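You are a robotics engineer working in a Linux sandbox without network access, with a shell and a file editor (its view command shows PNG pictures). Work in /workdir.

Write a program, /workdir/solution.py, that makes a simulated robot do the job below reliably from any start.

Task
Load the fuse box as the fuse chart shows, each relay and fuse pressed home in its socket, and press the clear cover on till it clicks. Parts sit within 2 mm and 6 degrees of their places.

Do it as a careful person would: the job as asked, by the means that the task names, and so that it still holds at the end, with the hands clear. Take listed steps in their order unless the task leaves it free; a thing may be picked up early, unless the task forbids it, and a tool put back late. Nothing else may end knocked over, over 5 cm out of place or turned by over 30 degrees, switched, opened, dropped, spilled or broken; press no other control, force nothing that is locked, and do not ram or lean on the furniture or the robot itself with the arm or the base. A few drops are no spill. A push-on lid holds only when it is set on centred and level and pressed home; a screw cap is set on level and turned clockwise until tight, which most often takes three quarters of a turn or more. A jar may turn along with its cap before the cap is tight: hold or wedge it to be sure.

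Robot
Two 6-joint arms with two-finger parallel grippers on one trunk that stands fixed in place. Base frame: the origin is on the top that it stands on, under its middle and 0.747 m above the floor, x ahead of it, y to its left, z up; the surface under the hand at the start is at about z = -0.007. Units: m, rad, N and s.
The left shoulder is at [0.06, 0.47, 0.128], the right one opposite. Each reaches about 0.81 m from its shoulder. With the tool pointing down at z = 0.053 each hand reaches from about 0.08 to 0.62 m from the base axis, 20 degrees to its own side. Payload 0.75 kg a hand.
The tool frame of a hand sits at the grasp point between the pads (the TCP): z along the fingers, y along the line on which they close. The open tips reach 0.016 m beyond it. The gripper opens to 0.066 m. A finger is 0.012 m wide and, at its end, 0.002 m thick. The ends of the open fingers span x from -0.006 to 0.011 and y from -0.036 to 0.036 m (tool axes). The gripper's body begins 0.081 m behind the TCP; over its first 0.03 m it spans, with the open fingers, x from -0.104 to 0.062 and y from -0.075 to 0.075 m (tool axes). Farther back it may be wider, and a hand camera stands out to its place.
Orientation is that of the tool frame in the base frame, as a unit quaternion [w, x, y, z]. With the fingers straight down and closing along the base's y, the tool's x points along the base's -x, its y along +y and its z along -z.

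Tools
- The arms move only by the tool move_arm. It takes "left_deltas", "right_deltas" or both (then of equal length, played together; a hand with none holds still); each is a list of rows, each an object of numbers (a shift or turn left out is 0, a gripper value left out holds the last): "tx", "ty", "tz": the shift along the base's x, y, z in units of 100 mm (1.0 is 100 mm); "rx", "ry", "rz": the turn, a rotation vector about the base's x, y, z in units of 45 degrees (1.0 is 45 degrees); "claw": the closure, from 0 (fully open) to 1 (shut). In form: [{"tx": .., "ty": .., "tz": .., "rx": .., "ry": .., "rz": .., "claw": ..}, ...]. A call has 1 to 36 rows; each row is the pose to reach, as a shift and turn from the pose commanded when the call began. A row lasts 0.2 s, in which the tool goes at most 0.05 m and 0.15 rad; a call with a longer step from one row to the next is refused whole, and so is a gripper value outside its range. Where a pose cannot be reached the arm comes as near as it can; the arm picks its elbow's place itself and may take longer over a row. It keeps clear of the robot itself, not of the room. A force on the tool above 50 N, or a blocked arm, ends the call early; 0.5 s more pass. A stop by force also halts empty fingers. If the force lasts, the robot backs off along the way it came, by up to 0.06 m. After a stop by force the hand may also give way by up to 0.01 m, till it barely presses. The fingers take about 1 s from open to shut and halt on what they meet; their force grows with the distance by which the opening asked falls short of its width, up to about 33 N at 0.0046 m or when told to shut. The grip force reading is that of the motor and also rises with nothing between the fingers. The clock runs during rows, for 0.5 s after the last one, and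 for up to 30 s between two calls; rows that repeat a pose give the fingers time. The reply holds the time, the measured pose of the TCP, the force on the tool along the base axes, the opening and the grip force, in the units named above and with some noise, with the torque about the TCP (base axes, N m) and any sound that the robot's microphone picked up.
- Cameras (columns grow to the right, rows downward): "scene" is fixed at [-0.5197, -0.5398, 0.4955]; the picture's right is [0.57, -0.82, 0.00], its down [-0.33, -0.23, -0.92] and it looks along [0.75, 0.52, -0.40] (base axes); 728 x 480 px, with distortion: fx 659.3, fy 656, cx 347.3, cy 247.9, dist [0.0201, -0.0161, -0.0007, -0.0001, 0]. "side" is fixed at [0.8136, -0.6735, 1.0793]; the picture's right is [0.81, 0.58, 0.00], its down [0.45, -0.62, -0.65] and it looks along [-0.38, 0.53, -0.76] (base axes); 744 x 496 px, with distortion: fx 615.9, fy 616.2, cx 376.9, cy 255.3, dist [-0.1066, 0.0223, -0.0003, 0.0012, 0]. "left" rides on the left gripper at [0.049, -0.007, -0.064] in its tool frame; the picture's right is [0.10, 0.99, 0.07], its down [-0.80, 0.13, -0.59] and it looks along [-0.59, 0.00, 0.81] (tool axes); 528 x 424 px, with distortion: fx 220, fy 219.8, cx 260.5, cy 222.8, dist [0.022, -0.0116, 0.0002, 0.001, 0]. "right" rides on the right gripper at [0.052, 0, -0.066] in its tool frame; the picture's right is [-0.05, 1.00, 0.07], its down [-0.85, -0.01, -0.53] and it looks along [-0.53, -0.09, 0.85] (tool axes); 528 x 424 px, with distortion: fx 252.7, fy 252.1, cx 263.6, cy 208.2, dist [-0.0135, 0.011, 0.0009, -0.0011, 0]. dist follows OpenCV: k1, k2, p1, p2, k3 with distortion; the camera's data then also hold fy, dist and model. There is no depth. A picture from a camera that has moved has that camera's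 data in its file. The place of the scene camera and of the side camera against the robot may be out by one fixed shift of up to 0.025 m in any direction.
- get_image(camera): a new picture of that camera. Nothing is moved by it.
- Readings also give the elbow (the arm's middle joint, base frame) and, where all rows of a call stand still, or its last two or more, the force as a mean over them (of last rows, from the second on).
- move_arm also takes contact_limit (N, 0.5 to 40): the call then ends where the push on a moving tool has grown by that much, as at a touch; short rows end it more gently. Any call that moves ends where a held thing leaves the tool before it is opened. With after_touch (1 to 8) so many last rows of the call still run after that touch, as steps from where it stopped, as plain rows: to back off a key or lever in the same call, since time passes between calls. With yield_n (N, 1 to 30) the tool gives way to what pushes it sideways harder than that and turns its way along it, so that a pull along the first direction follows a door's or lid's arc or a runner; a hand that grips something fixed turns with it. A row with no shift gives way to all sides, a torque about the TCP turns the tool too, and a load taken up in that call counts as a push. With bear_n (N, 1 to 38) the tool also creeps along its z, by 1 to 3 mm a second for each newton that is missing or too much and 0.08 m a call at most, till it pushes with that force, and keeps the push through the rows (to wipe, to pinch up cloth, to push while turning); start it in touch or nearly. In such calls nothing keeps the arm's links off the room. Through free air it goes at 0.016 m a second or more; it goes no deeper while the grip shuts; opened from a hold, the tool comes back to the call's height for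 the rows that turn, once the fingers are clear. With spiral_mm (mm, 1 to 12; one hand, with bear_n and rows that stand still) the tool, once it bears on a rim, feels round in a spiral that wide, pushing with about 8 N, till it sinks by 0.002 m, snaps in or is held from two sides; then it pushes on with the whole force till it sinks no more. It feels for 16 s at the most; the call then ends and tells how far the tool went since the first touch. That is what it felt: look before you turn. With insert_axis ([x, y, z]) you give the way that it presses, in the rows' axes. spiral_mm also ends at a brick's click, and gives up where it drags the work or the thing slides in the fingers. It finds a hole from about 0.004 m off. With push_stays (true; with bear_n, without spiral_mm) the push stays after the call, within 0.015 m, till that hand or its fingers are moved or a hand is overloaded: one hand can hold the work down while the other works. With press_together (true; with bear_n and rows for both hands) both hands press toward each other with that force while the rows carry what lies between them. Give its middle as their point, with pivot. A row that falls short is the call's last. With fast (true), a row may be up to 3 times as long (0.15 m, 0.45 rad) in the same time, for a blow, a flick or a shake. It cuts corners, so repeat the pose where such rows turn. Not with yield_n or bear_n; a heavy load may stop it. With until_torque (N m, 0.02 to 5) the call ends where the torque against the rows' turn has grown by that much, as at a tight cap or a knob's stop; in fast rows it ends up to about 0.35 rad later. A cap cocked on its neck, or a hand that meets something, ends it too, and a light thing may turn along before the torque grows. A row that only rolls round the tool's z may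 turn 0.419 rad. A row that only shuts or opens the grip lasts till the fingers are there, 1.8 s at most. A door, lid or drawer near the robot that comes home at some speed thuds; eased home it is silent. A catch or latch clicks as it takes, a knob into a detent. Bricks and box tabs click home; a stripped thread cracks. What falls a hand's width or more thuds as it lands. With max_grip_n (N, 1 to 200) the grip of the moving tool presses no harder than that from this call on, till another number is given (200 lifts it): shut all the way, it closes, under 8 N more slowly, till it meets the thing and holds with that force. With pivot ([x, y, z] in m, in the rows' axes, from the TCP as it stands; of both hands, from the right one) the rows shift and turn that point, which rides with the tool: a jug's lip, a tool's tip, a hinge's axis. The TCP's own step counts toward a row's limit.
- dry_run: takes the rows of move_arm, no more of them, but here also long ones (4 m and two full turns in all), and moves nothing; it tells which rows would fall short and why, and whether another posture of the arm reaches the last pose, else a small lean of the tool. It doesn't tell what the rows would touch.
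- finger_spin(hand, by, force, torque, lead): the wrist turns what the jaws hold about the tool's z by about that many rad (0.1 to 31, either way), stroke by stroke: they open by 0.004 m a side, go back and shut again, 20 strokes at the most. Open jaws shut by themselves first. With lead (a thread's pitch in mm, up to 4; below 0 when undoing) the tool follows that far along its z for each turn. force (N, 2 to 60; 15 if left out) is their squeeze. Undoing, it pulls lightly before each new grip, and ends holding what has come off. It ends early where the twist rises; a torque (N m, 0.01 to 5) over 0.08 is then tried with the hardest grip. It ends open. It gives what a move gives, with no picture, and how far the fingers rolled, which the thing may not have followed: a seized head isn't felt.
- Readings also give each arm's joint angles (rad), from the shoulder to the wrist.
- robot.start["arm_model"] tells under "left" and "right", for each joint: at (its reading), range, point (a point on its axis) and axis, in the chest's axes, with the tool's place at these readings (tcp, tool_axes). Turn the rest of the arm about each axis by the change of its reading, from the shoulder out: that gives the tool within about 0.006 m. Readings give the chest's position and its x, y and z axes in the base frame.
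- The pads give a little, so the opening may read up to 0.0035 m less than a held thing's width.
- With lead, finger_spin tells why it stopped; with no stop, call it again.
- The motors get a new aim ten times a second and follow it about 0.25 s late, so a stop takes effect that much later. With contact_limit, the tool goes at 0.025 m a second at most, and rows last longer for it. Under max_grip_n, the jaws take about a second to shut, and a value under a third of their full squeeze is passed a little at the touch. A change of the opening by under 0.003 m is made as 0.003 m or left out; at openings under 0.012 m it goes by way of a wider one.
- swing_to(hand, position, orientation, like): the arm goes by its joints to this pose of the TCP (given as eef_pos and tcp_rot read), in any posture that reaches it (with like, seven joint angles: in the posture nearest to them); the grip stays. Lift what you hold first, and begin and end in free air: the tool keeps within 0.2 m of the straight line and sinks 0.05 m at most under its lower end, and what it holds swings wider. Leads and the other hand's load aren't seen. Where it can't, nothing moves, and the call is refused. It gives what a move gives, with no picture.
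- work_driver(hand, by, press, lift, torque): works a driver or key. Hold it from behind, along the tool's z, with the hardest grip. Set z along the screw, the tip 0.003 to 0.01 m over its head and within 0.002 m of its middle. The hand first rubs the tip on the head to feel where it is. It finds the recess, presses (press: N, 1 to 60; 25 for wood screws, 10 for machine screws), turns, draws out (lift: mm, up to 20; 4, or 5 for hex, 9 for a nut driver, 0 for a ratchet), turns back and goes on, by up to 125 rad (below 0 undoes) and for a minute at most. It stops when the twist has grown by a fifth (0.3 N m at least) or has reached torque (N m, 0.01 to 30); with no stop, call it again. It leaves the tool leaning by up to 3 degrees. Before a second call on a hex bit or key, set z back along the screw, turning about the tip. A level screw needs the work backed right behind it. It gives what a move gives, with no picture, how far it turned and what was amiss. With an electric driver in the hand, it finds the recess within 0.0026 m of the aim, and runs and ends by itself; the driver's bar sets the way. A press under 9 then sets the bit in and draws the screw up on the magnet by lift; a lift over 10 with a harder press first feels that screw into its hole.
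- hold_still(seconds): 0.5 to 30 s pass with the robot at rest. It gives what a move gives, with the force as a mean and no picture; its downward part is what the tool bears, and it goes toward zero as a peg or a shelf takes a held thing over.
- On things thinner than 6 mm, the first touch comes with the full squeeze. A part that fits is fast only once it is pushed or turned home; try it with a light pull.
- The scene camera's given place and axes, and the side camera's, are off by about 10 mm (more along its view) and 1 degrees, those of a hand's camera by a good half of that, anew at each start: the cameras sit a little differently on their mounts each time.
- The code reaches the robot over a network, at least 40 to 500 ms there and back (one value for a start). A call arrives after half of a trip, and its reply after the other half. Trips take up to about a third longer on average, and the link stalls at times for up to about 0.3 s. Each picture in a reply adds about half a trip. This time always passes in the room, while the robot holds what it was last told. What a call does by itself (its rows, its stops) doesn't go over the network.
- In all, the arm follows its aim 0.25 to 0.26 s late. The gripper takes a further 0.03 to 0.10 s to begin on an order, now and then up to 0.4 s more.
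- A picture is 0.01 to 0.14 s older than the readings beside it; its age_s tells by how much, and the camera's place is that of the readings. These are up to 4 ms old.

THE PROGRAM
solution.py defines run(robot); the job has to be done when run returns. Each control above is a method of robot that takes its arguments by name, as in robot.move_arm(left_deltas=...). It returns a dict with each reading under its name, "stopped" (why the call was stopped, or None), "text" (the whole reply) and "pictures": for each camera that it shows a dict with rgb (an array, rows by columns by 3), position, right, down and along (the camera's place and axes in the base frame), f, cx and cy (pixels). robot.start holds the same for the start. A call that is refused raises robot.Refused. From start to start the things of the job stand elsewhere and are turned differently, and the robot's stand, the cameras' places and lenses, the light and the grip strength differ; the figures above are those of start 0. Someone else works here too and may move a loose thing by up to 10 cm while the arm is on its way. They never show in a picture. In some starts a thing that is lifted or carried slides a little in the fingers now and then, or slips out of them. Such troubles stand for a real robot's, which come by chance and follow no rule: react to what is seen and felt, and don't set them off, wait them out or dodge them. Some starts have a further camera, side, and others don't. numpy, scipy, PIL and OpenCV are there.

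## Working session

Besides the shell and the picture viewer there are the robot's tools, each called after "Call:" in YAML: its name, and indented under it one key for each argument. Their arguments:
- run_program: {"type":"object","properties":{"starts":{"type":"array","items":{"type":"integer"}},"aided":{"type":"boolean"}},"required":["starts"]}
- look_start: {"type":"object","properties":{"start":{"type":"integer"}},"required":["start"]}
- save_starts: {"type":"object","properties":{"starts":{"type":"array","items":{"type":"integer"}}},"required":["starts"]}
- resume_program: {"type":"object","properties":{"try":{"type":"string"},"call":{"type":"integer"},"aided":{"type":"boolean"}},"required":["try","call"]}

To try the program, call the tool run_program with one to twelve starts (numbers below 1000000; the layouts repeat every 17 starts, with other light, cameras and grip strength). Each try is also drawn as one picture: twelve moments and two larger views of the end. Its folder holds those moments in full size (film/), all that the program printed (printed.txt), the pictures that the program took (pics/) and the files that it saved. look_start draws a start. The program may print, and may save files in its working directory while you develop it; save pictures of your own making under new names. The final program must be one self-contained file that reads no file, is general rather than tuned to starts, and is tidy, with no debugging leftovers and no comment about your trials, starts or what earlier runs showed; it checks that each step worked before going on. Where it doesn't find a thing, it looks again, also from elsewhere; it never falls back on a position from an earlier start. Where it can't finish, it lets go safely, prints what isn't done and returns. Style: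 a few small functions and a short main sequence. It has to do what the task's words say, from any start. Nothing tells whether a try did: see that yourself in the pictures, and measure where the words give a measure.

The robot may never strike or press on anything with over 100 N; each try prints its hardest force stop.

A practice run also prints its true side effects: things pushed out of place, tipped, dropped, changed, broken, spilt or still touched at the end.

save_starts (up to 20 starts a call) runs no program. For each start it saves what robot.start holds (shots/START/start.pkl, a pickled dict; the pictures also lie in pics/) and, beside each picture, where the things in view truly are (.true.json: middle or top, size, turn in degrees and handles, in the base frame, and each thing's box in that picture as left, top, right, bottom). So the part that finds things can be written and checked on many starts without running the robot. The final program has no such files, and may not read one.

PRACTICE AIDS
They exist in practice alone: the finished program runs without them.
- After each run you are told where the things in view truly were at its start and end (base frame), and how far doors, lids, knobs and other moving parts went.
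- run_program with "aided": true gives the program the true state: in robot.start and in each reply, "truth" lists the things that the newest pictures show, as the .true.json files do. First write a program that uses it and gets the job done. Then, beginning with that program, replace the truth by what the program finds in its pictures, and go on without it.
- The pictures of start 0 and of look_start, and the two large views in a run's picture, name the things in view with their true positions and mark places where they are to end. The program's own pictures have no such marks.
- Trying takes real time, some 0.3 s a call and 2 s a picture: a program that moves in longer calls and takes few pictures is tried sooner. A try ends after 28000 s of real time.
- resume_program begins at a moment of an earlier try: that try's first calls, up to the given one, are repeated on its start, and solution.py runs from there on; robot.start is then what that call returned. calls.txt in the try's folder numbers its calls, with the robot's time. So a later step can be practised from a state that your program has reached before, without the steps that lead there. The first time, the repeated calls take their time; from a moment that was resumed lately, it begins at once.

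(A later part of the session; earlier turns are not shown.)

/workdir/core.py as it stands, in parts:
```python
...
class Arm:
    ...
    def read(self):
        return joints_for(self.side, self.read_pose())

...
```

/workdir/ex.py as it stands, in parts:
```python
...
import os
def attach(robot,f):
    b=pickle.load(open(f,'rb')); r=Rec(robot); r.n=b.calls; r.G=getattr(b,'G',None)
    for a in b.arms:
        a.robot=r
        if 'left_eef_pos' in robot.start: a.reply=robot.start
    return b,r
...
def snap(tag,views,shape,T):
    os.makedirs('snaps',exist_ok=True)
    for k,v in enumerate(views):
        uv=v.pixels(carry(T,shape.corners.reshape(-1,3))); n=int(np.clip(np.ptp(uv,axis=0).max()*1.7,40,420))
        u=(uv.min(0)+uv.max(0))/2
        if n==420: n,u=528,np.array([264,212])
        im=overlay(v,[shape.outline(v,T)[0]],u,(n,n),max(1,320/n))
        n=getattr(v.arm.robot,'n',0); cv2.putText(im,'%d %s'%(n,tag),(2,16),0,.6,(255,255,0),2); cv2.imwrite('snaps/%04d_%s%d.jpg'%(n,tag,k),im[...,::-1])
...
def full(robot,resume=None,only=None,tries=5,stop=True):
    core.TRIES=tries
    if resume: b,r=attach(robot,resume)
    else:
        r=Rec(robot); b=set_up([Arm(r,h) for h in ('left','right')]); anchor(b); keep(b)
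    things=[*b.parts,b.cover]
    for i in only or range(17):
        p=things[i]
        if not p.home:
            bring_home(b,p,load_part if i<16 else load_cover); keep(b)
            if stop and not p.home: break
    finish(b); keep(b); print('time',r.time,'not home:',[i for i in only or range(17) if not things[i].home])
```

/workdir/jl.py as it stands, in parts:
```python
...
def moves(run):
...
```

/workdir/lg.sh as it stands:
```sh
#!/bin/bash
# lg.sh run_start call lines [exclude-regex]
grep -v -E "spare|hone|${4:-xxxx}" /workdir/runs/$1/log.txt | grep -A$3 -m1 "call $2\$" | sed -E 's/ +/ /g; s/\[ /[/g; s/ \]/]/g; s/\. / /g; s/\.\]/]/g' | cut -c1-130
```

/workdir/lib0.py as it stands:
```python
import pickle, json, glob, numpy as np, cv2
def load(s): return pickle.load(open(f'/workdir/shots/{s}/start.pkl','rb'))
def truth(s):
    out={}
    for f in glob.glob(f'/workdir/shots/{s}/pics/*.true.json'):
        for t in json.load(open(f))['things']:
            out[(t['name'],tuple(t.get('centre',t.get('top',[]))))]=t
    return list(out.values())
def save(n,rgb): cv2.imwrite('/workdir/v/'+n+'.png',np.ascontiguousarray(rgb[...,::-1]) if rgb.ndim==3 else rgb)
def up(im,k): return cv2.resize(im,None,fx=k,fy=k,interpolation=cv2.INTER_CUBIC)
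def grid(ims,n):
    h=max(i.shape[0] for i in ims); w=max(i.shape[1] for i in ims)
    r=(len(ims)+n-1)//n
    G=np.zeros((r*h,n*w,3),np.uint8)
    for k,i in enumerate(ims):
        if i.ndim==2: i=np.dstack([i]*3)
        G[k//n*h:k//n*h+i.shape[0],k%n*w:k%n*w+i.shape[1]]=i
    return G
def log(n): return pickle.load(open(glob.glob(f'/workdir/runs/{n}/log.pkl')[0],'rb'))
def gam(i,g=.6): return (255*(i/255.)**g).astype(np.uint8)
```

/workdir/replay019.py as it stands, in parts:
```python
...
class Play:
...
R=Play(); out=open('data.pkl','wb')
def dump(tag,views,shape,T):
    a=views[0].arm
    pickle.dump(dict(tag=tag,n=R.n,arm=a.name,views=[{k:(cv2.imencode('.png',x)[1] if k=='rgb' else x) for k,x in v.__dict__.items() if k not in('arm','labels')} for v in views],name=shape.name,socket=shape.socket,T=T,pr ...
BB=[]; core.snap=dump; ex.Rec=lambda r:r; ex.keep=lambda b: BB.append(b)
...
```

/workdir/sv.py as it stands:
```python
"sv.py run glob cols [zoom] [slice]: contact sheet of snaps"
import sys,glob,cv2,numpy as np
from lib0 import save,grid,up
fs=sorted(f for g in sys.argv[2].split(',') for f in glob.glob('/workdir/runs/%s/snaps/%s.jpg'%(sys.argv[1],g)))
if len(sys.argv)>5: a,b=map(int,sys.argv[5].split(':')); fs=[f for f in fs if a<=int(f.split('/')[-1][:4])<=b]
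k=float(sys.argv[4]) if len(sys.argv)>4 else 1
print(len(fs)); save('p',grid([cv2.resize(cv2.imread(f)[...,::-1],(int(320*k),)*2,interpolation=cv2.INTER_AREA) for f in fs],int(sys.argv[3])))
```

View /workdir/runs/021_start0/film.png

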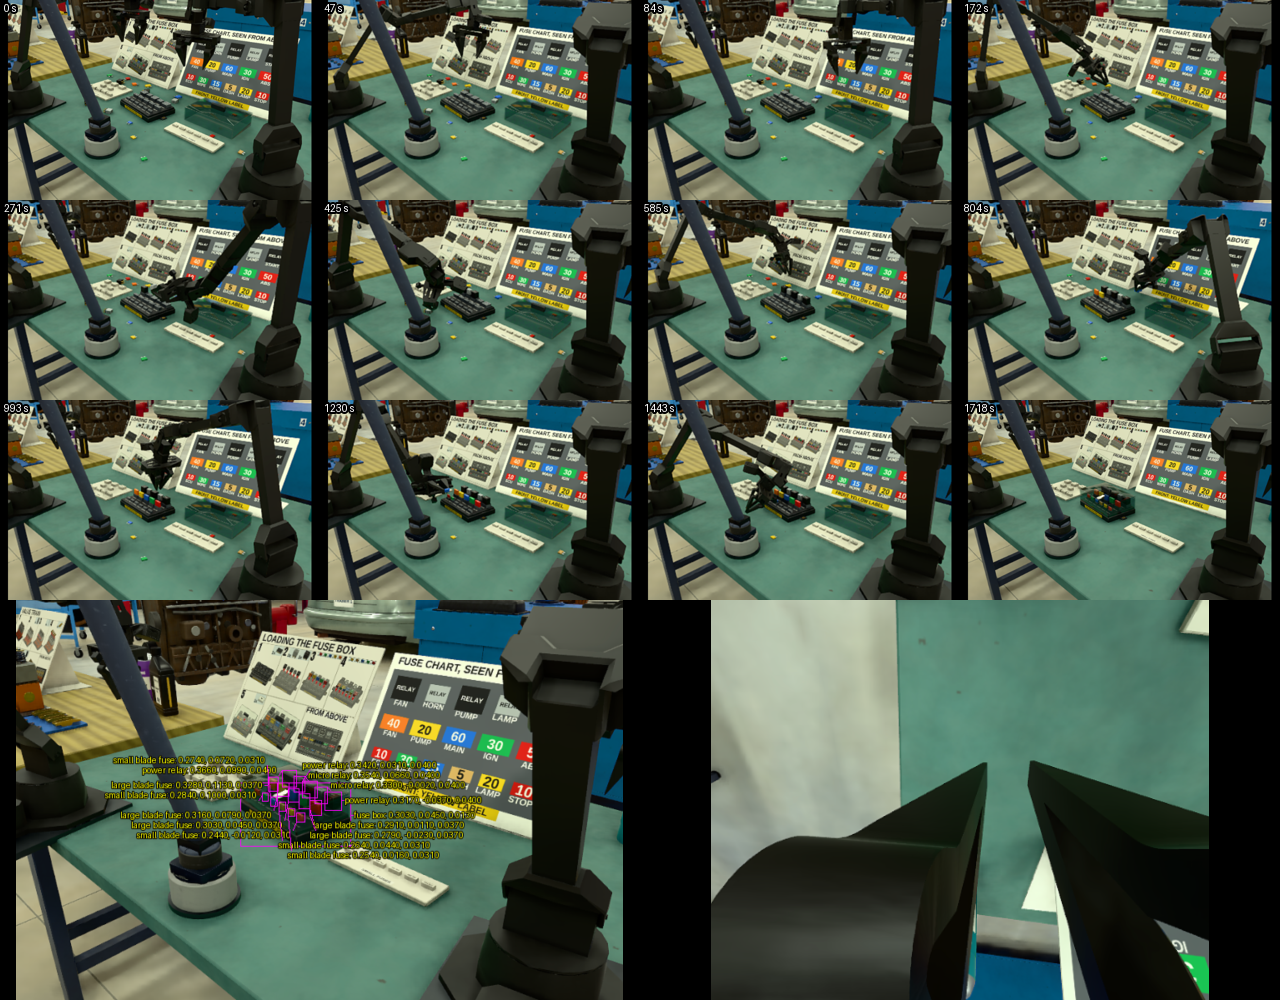

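```bash
cd /workdir; cat > a.py <<'E'
from jl import *
for m in moves('021_start9'):
    if 84<=m['n']<=98: print(m['n'],m['h'],m['q'].round(2),m['c'].round(2))
b=pickle.load(open('runs/021_start9/s82.pkl','rb')); print(b.arms[0].offsets, b.parts[0].T.round(3))
E
python a.py; ./lg.sh 021_start0 128 26 dry; ./lg.sh 021_start0 691 42 "dry|push (0|12)|  box"
```

```text
84 left [-0.73  0.14  2.   -0.33  1.14  0.37] [-0.73  0.14  1.98 -0.34  1.14  0.37]
86 left [-1.27  0.36  1.79  0.4   1.4  -0.57] [-1.28  0.36  1.77  0.41  1.41 -0.57]
90 left [-0.87 -0.57  2.61 -0.39  0.32  0.43] [-0.87 -0.58  2.62 -0.4   0.31  0.44]
91 left [-0.72  0.14  2.   -0.33  1.14  0.36] [-0.72  0.14  1.98 -0.33  1.14  0.36]
93 left [-1.27  0.37  1.79  0.4   1.41 -0.57] [-1.28  0.36  1.77  0.41  1.41 -0.58]
97 left [-0.88 -0.57  2.62 -0.38  0.31  0.42] [-0.87 -0.58  2.62 -0.4   0.31  0.44]
98 left [-0.76  0.33  1.78 -0.32  1.41  0.91] [-0.75  0.33  1.76 -0.32  1.42  0.91]
[-0.0009  0.0004  0.0019  0.0061  0.0099  0.0545] [[ 0.864 -0.     0.503  0.226]
 [ 0.503  0.    -0.864  0.234]
 [ 0.     1.     0.     0.004]
 [ 0.     0.     0.     1.   ]]
grey micro relay 240.7 call 128
 examine 0.8 [-0.2 0.2 -0.2] [-0 100 -0] z -0.36
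 grip right axis 0 cost 3.81 1.1 lean 5.01 B 11.0
 hover 0.53 0.71 [-0.1 0.2 -0.3] [-1 0.4 2.2]
 down [0.4 0.6 -0.4] [9.8 11.4 -1.5]
 width -1.07 33.3
 hold 0.74 0.64 [-0 -0.2 0.3] | true [-1 0 0] tilt 89/89
 hold 0.59 0.35 [-0 -0.1 0.2] | true [-2 1 -2] tilt 15/14
 meet [222.1 -47.6 121.2] 0.25 2.82 85.32
 both 0.55 [0.6 1.1 0.6] | true [-2 0 -2] tilt 15/14
 down [0.2 -0.4 0.7] [1 -0.7 3.6]
 width -1.13 33.1
 taken 0.42 [-0.7 -0.3 1.7] [1.5 0.4 0.3] | true [0 1 -4] tilt 15/16
 hold 0.81 0.25 [0.1 -0 -0.1] | true [-1 0 -5] tilt 1/0
 box [0.3 0.3 0.4] -0.08 0.66 395
 hold 0.66 2.04 [0 -0.1 -4] SLID | true [-1 0 0] tilt 1/1
 box [-0.5 0.1 0.2] 0.05 0.61 707
 over [0.1 -0.5 2.6] [-0.2 0 -0.2] | box [0 0 0]
 push 0 [1.6 -0.1 -0.2] [1.8 -1.1 11] 
 push 12 [1.5 -0.1 -0.2] [3.1 -2.1 19.9] 
 push 22 [1.6 -0.1 -0.3] [2.1 -1.3 25.9] 
 rim | true [-1 1 -1] tilt 1/0 | box [0 0 0]
 hold 0.82 -0.66 [-0.3 0 0.2] | true [-1 0 -1] tilt 1/0
 box [-0.1 -0.1 0.4] -0.02 0.57 330
 over [-0.3 -0.4 1.7] [-0.2 0.2 -0] | box [0 0 0]
 push 0 [0.3 -0.9 -2] [2.9 -3.9 8.4] 
 push 12 [0.9 -0.3 -4.6] [-1.2 1.2 10.8] 
tan small fuse 1282.7 call 691
 examine 0.83 [-0 0.3 0.1] [0 100 0] z -0.26
 grip right axis 0 cost 2.71 -0.31 lean 39.97 B 11.0
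 hover 0.68 0.65 [-0.5 -0.2 -0.1] [0.2 -0.6 -1.5]
 down [-0.2 -0.4 0.6] [-4.2 -3.1 12.5]
 width -1.16 32.7
 hold 0.52 0.46 [-0 -0.2 0.1] | true [-2 0 0] tilt 90/90
 hold 0.59 0.4 [-0 -0.2 0.1] | true [-1 0 0] tilt 0/0
 hold 0.43 0.18 [-0 -0.1 0] | true [0 0 0] tilt 1/0
 over [-0.1 -0.2 3.2] [-0.1 0.2 -0.1] | box [0 1 0]
 push 22 [0.4 0.2 -2.2] [-0.4 -5.4 18.8] 
 push 31 [-8.1 2.3 -14.7] [-2 1.3 26.7] 
 push 39 [-8.2 2.4 -14.8] [-5.8 8.3 45.4] 
 seat tan small fuse -0.07 [1.2 1.4 -0.4] [0.9 -0.1 -0.2] | true [0 -9 2] tilt 59/0
 rim | true [0 -7 -4] tilt 59/0 | box [0 1 0]
 hold 0.45 3.29 [-0 -0 8.2] SLID | true [-1 -2 2] tilt 59/0
 over [0.3 -0.3 3.6] [0 -0.2 0.1] | box [0 1 0]
 push 22 [-4.7 0.9 -6.1] [-5.1 6.1 28.7] 
 push 31 [-4.7 1 -6.1] [-4 7.1 35.9] 
 push 39 [-4.7 0.8 -5.9] [-2.4 -4.2 36.4] 
 seat tan small fuse 0.12 [0.6 0.6 -7.2] [-3.1 -1.3 0.6] | true [0 -4 2] tilt 59/0
 rim | true [1 -3 -4] tilt 59/0 | box [0 1 0]
 hold 0.38 -0.54 [0 0.2 -0.1] | true [0 -2 2] tilt 60/0
 over [-0.2 -2 3.6] [0.1 0.1 -0] | box [0 1 0]
 push 22 [0.5 0.8 1] [-1 1 27.3] 
 rim | true [-1 4 3] tilt 60/0 | box [0 1 0]
 hold 0.38 -0.32 [0 0.1 -0.1] | true [0 -3 2] tilt 60/1
 over [1.5 2 3] [0.2 -0.5 -0] | box [0 1 0]
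 push 22 [-3.5 0.4 -6.7] [-3.6 6.6 30.4] 
 push 31 [-3.5 0.4 -6.6] [-7.5 -17.9 37.6] 
 seat tan small fuse 0.22 [0.5 -2 1.9] [-1.2 -4.2 -0.1] | true [1 -3 2] tilt 60/0
 rim | true [1 -3 -4] tilt 60/0 | box [0 1 0]
 TROUBLE the tan small fuse did not go into its place
tan small fuse 1409.4 call 765
 rest [133.5 105.9 12.7]
 examine 0.87 [4.6 -5 -6.7] [-0 100 0] z -0.18
 grip left axis 0 cost 1.77 -0.28 lean 45.0 B 11.0
 hover 0.61 0.08 [-0 0.1 -0.1] [-0.5 -0.3 0.8]
 down [-0.2 0.7 0.6] [-2.7 8.2 6]
 width -1.16 32.8
 hold 0.67 -0.07 [-0 0 -0] | true [0 0 0] tilt 90/90
 hold 0.61 -0.06 [-0 0 -0] | true [0 0 -1] tilt 1/0
 hold 0.78 0.02 [0 -0 0] | true [0 0 -1] tilt 0/1
```

```bash
cd /workdir && grep -E "^[a-z]|both|taken|SLID" runs/021_start0/log.txt | sed -E 's/ +/ /g; s/\[ /[/g; s/ \]/]/g; s/tilt.*//' | tr '\n' ' ' | sed -E 's/ ([a-z]+ [a-z]+ (relay|fuse))/\n\1/g' | cut -c1-260; python sv.py 021_start0 "*taken*" 6 0.7 128:520
```

```text
settle 0.67 [-0.9 0.6 0.9] settle 0.77 [-2. 0.5 0.1] settle 0.53 [-3.9 -2.3 -0.1]
black power relay 120.5 call 82  both 0.48 [-0.2 -0.6 -0.2] | true [1 0 0]   taken 0.62 [-0.5 0.4 -0.7] [0. 0.1 -0.8] | true [1 -1 1] 
grey micro relay 240.7 call 128  both 0.55 [0.6 1.1 0.6] | true [-2 0 -2]   taken 0.42 [-0.7 -0.3 1.7] [1.5 0.4 0.3] | true [0 1 -4]   hold 0.66 2.04 [0. -0.1 -4.] SLID | true [-1 0 0] 
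black power relay 333.2 call 185  both 0.68 [-0.2 -0.3 -0.4] | true [1 0 0]   taken 0.69 [-0.2 0. -0.3] [-0.8 0.6 -0.1] | true [1 -1 0] 
grey micro relay 414.4 call 228  both 0.63 [-0.2 -0.3 -0.1] | true [1 0 0]   taken 0.74 [0.5 -1.9 -1.3] [-1.7 0. 1.9] | true [1 0 0]   hold 0.54 1.0 [0. -0.6 -2.2] SLID | true [0 2 4]   hold 0.56 -1.92 [0. 0. 4.2] SLID | true [0 1 -1] 
black power relay 492.1 call 269  both 0.67 [-0.1 -0.1 -0.1] | true [1 -1 0]   taken 0.66 [-0.2 -0.8 -0.1] [0.4 0.2 0.2] | true [2 0 0] 
orange large fuse 572.5 call 315  both 0.59 [-0.3 0.8 0.4] | true [1 -1 0]   taken 0.71 [0. 0.3 0.2] [-0.1 0.3 -0.8] | true [1 -1 -1] 
yellow large fuse 682.7 call 375  both 0.56 [-0.3 -0.4 -0.3] | true [1 0 0]   taken 0.73 [-0.2 -0.7 0.] [0.2 -0.1 -0.7] | true [0 0 0] 
blue large fuse 769.9 call 422
green large fuse 830.9 call 455  both 0.67 [-0.3 0.9 0.1] | true [1 -1 0]   taken 0.79 [0.1 -0.1 -0.] [-0.5 0. 0.1] | true [1 0 0]   hold 0.83 1.08 [0. -0.4 -1.6] SLID | true [0 0 1] 
red large fuse 918.6 call 500  both 0.66 [-0.4 0.6 0.2] | true [1 -1 0]   taken 0.77 [0. 0.1 -0.7] [-0.6 0.2 0.2] | true [1 -1 0]   hold 0.68 1.09 [0. -0.4 -1.6] SLID | true [1 0 1] 
red small fuse 993.4 call 538  both 0.6 [0.6 0.3 -0.8] | none  taken 0.8 [0.7 0. 0.6] [-0.2 -0. 0.2] | none
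green small fuse 1114.2 call 603  both 0.7 [0.4 2. 1.] | true [-1 1 -1]   taken 0.73 [-0.1 0.3 -0.4] [0.3 0.3 -0.1] | true [-1 0 -1]   hold 0.7 1.19 [-0. -0.6 -2.3] SLID | true [-1 0 1]   hold 0.25 2.58 [0. -0. -5.2] SLID | true [-1 0 7] 
blue small fuse 1198.3 call 647  both 0.45 [0.3 1. -1.8] | true [0 -1 2]   taken 0.59 [-0.8 0.1 0.3] [0.1 -0.4 0.1] | true [0 -2 1] 
tan small fuse 1282.7 call 691 dry  hold 0.45 3.29 [-0. -0. 8.2] SLID | true [-1 -2 2] 
tan small fuse 1409.4 call 765
yellow small fuse 1484.3 call 802  both 0.47 [0.9 1.1 -0.8] | true [0 -1 0]   taken 0.63 [0.1 1.2 -1.5] [0.4 0.1 -0.] | true [0 -1 0] 
red small fuse 1577.1 call 848
red small fuse 1612.1 call 868 cover 1661.8 call 895 settle 0.61 [0.1 -0.5 0.4] 
14
```

View /workdir/v/p.png

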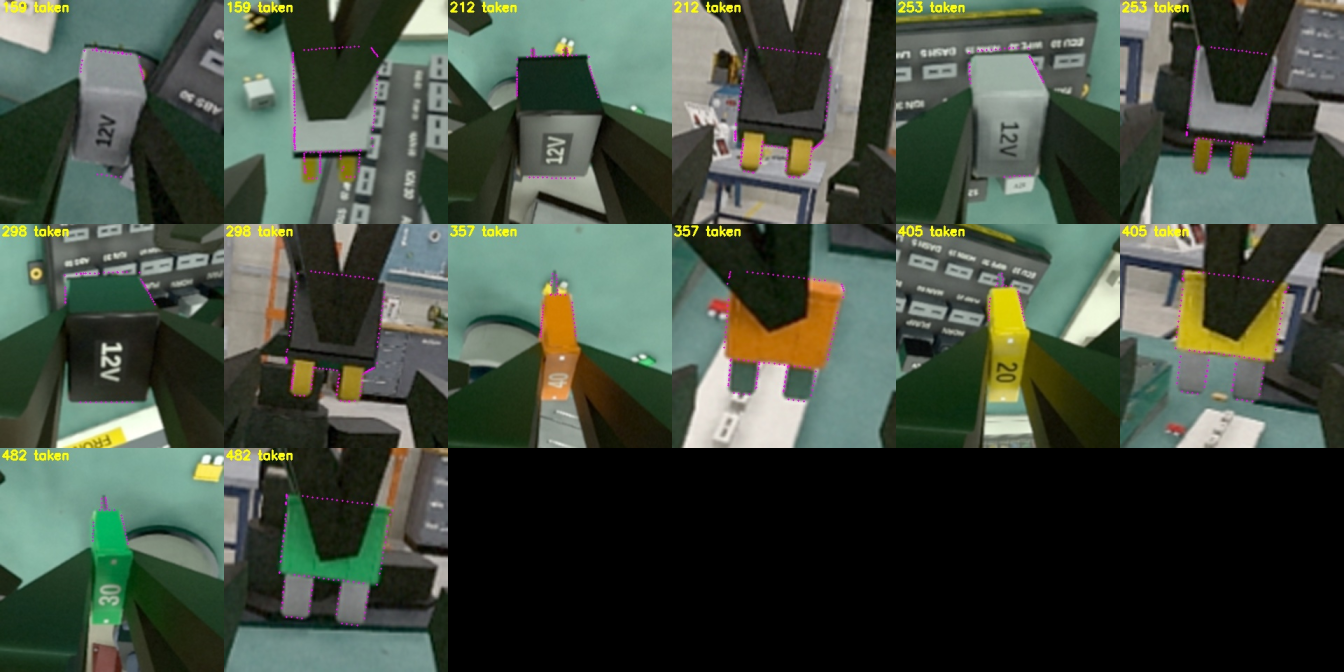

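```bash
cd /workdir && ls runs/021_start0/snaps | awk -F_ '$1>250&&$1<270||$1>480&&$1<500||$1>520&&$1<540||$1>630&&$1<690' | grep -E "hold|taken0" | tr '\n' ' '; python sv.py 021_start0 "02[56]*hold*,048*hold*,049*hold*,052*hold*,053*hold*,063*hold*,064*hold*,068*hold*" 5 1
```

```text
0253_taken0.jpg 0257_hold0.jpg 0259_hold0.jpg 0482_taken0.jpg 0486_hold0.jpg 0488_hold0.jpg 0525_taken0.jpg 0529_hold0.jpg 0531_hold0.jpg 0633_taken0.jpg 0637_hold0.jpg 0639_hold0.jpg 0661_hold0.jpg 0664_hold0.jpg 0675_taken0.jpg 0679_hold0.jpg 0681_hold0.jpg 9
```

View /workdir/v/p.png

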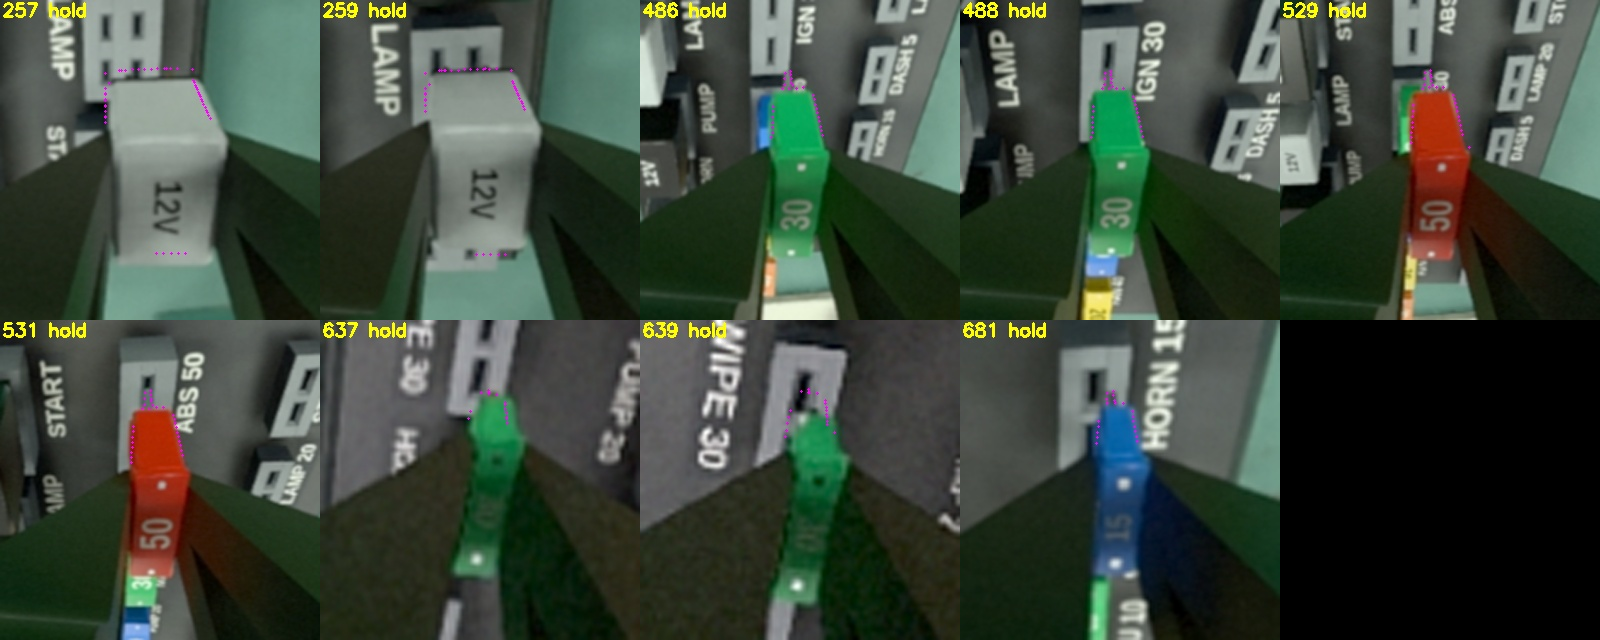

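```bash
cd /workdir && cat replay019.py ds.py; ls /tmp/rp; df -h /workdir | tail -1; du -sh runs
```

```text
"replays a recorded run through the old code and saves the views of each step"
import sys,os; sys.path.insert(0,'/workdir/old'); import importlib.util
sp=importlib.util.spec_from_file_location('core','/workdir/old/core019.py'); core=importlib.util.module_from_spec(sp); sys.modules['core']=core; sp.loader.exec_module(core)
sys.path.insert(0,'/workdir')
import ex; from ex import *
run=sys.argv[1]; os.makedirs('/tmp/rp/'+run,exist_ok=True); os.chdir('/tmp/rp/'+run)
class Play:
    class Refused(Exception): pass
    def __init__(s): s.f=open('/workdir/runs/%s/rec.pkl'%run,'rb'); s.n=-1; s.truth=s.time=s.G=None; s.start=s.next('start')
    def next(s,want):
        name,kw,r=pickle.load(s.f); s.n+=1; assert name==want,(s.n,name,want)
        if not isinstance(r,dict): raise s.Refused(r)
        for p in r['pictures'].values(): p['rgb']=cv2.imdecode(p['rgb'],1)
        s.time=r.get('time',s.time); s.truth=r.get('truth',s.truth); return r
    def __getattr__(s,name): return lambda **kw: s.next(name)
R=Play(); out=open('data.pkl','wb')
def dump(tag,views,shape,T):
    a=views[0].arm
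    pickle.dump(dict(tag=tag,n=R.n,arm=a.name,views=[{k:(cv2.imencode('.png',x)[1] if k=='rgb' else x) for k,x in v.__dict__.items() if k not in('arm','labels')} for v in views],name=shape.name,socket=shape.socket,T=T,prior=shape.T,held=a.held,truth=R.truth,G=R.G,box=BB[0].box.T,seated=[p.seated for p in BB[0].parts]),out); out.flush()
BB=[]; core.snap=dump; ex.Rec=lambda r:r; ex.keep=lambda b: BB.append(b)
full(R)
"data set of views from /tmp/rp"
from dev import *
import glob
def data(st,tags,decode=True,run='019'):
    d='019_start%d'%st if run=='019' else None
    f=open('/tmp/rp/%s/data.pkl'%d if d else 'runs/%s_start%d/data.pkl'%(run,st),'rb')
    b=pickle.load(open(min(glob.glob('/workdir/runs/%s_start%d/s[0-9]*.pkl'%(run,st)),key=lambda s:(len(s),s)),'rb')); A={a.name:a for a in b.arms}
    while True:
        try: e=pickle.load(f)
        except Exception: return
        if e['tag'] not in tags: continue
        V=[]
        for d in e['views']:
            v=View.__new__(View); v.__dict__.update(d); v.arm=A[d.get('hand',e['arm'])]; v.labels=None
            if decode: v.rgb=cv2.imdecode(v.rgb,1)
            V.append(v)
        e['views']=V; e['bench']=b; e['arm']=A[e['arm']]
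        e['thing']=p=[p for p in (*b.parts,b.cover) if np.allclose(p.socket,e['socket'])][0]; e['true']=None
        if isinstance(p,Part) and e['truth']:
            c=Z*(p.size[2]-p.blade)/2; ts=[t for t in e['truth'] if t['name'].startswith(p.kind)]
            if ts:
                t=min(ts,key=lambda t:norm(carry(e['G'],np.array(t['centre']))-carry(e['T'],c))); e['true']=carry(e['G'],np.array(t['centre'])); e['t']=t; e['c']=c
                if norm(e['true']-carry(e['T'],c))>.025: e['true']=None
        yield e
019_start0
019_start10
019_start12
019_start14
019_start16
019_start7
/dev/vda        252G  6.7G   75G   9% /
4.2G	runs
```

```bash
cd /workdir && cp core.py runs/021_start0/core.py && cat > a.py <<'E'
s=open('ex.py').read()
s=s.replace("""    os.makedirs('snaps',exist_ok=True)
""","""    os.makedirs('snaps',exist_ok=True); a=views[0].arm; R=a.robot
    pickle.dump(dict(tag=tag,n=R.n,arm=a.name,views=[{k:(cv2.imencode('.png',x)[1] if k=='rgb' else x) for k,x in v.__dict__.items() if k not in('arm','labels')}|{'hand':v.arm.name} for v in views],name=shape.name,socket=shape.socket,T=T,prior=shape.T,held=a.held,truth=R.truth,G=R.G,box=BB[-1].box.T,seated=[p.seated for p in BB[-1].parts]),open('data.pkl','ab'))
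""").replace("def attach(","BB=[]\ndef attach(").replace("    things=[*b.parts,b.cover]","    things=[*b.parts,b.cover]; BB.append(b); os.system('cp -n /workdir/core.py core_used.py')")
open('ex.py','w').write(s)
s=open('replay019.py').read()
s=s[s.index('class Play'):s.index('R=Play()')]
open('replay.py','w').write('''"replay.py RUN_startS: plays a recorded run through core.py"
import sys,os
import ex; from ex import *
run=sys.argv[1]; os.system('rm -rf /tmp/rp/'+run); os.makedirs('/tmp/rp/'+run); os.chdir('/tmp/rp/'+run)
'''+s+'''R=Play(); ex.Rec=lambda r:r; ex.keep=lambda b: 0
if __name__=='__main__':
    import cProfile,pstats; P=cProfile.Profile(); P.runcall(full,R); pstats.Stats(P).sort_stats('cumtime').print_stats('core.py',32)
''')
E
python a.py; export OMP_NUM_THREADS=1; time python replay.py 021_start0 | cut -c1-110 | sed 's/\/workdir\/core.py//' | grep -v '^$'; cp /tmp/rp/021_start0/data.pkl runs/021_start0/
```

```text
calibration rms 0.17 23
roll [ 0.2 -0.1 -0.1] 4.5
roll [ 0.2 -0.3 -0.5] -2.1Traceback (most recent call last):
  File "/workdir/replay.py", line 16, in <module>
    import cProfile,pstats; P=cProfile.Profile(); P.runcall(full,R); pstats.Stats(P).sort_stats('cumtime').print_stats('core.py',32)
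                                                  ~~~~~~~~~^^^^^^^^
    return func(*args, **kw)
  File "/workdir/ex.py", line 52, in full
    bring_home(b,p,load_part if i<16 else load_cover); keep(b)
    ~~~~~~~~~~^^^^^^^^^^^^^^^^^^^^^^^^^^^^^^^^^^^^^^^
  File "/workdir/core.py", line 1600, in bring_home
    (press if thing.seated else load)(bench, thing)
    ~~~~~~~~~~~~~~~~~~~~~~~~~~~~~~~~~^^^^^^^^^^^^^^
  File "/workdir/core.py", line 1579, in load_part
    insert(bench, arm, turn)
    ~~~~~~^^^^^^^^^^^^^^^^^^
  File "/workdir/core.py", line 1517, in insert
    sunk = bear_down(arm, tool_at(box @ pose(aside), 0)) > 0.002
           ~~~~~~~~~^^^^^^^^^^^^^^^^^^^^^^^^^^^^^^^^^^^^
  File "/workdir/core.py", line 1489, in bear_down
    arm.glide(raised(T, -depth - 0.002), 0.2, push)
    ~~~~~~~~~^^^^^^^^^^^^^^^^^^^^^^^^^^^^^^^^^^^^^^
  File "/workdir/core.py", line 208, in glide
    self.play(goals + [goals[-1] - push * jacobian(self.side, path[-1], 0.012 * Z)[2] / STIFFNESS], pace)
    ~~~~~~~~~^^^^^^^^^^^^^^^^^^^^^^^^^^^^^^^^^^^^^^^^^^^^^^^^^^^^^^^^^^^^^^^^^^^^^^^^^^^^^^^^^^^^^^^^^^^^
  File "/workdir/core.py", line 188, in play
    self.reply = self.robot.move_arm(**self.rows(now, width))
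                 ~~~~~~~~~~~~~~~~~~~^^^^^^^^^^^^^^^^^^^^^^^^^
  File "/workdir/replay.py", line 13, in <lambda>
    def __getattr__(s,name): return lambda **kw: s.next(name)
                                                 ~~~~~~^^^^^^
  File "/workdir/replay.py", line 9, in next
    name,kw,r=pickle.load(s.f); s.n+=1; assert name==want,(s.n,name,want)
                                               ^^^^^^^^^^
AssertionError: (172, 'get_image', 'move_arm')

real	0m58.258s
user	0m58.486s
sys	0m0.372s
```

```bash
cd /workdir && cat > a.py <<'E'
s=open('replay.py').read()
s=s.replace("name,kw,r=pickle.load(s.f); s.n+=1; assert name==want,(s.n,name,want)","""while True:
            at=s.f.tell(); name,kw,r=pickle.load(s.f)
            if name!=want and want in('move_arm','dry_run') and name!='dry_run': s.f.seek(at); print('extra',want,s.n); return s.last
            s.n+=1
            if name=='move_arm':
                s.last=r
                if want!=name:
                    for a in BB[-1].arms: a.reply=r
            if name==want: break
            print('skip',name,s.n)""")
open('replay.py','w').write(s)
E
python a.py; export OMP_NUM_THREADS=1; time python replay.py 021_start0 2>&1 | cut -c1-110 | sed 's/\/workdir\/core.py//' | grep -v '^$' | head -60; cp /tmp/rp/021_start0/data.pkl runs/021_start0/
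```

```text
calibration rms 0.17 23
roll [ 0.2 -0.1 -0.1] 4.5
roll [ 0.2 -0.3 -0.5] -2.1
extra move_arm 171
extra move_arm 171
extra move_arm 171
extra move_arm 394
extra move_arm 394
extra move_arm 394
extra move_arm 403
extra move_arm 403
extra move_arm 403
extra move_arm 403
extra move_arm 403
extra move_arm 403
extra move_arm 403
extra move_arm 403
extra move_arm 403
extra move_arm 403
extra move_arm 403
Traceback (most recent call last):
  File "/workdir/replay.py", line 25, in <module>
    import cProfile,pstats; P=cProfile.Profile(); P.runcall(full,R); pstats.Stats(P).sort_stats('cumtime').pri
                                                  ~~~~~~~~~^^^^^^^^
  File "/workdir/ex.py", line 52, in full
    bring_home(b,p,load_part if i<16 else load_cover); keep(b)
    ~~~~~~~~~~^^^^^^^^^^^^^^^^^^^^^^^^^^^^^^^^^^^^^^^
  File "", line 1600, in bring_home
    (press if thing.seated else load)(bench, thing)
    ~~~~~~~~~~~~~~~~~~~~~~~~~~~~~~~~~^^^^^^^^^^^^^^
  File "", line 1571, in load_part
    examine(bench, part)
    ~~~~~~~^^^^^^^^^^^^^
  File "", line 1300, in examine
    views.append(space.look(arm, centre, 0.14, slant(out + bearing, 0.45), ways=ways))
                 ~~~~~~~~~~^^^^^^^^^^^^^^^^^^^^^^^^^^^^^^^^^^^^^^^^^^^^^^^^^^^^^^^^^^
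  File "", line 582, in look
    return arm.look()
           ~~~~~~~~^^
  File "", line 231, in look
    return View(self, self.robot.get_image(camera=self.name)["pictures"][self.name])
                      ~~~~~~~~~~~~~~~~~~~~~~~~~~~~~~~~~~~~~~~~~~~~~~~~~~^^^^^^^^^^^
KeyError: 'left'
real	1m9.864s
user	1m10.366s
sys	0m0.404s
```

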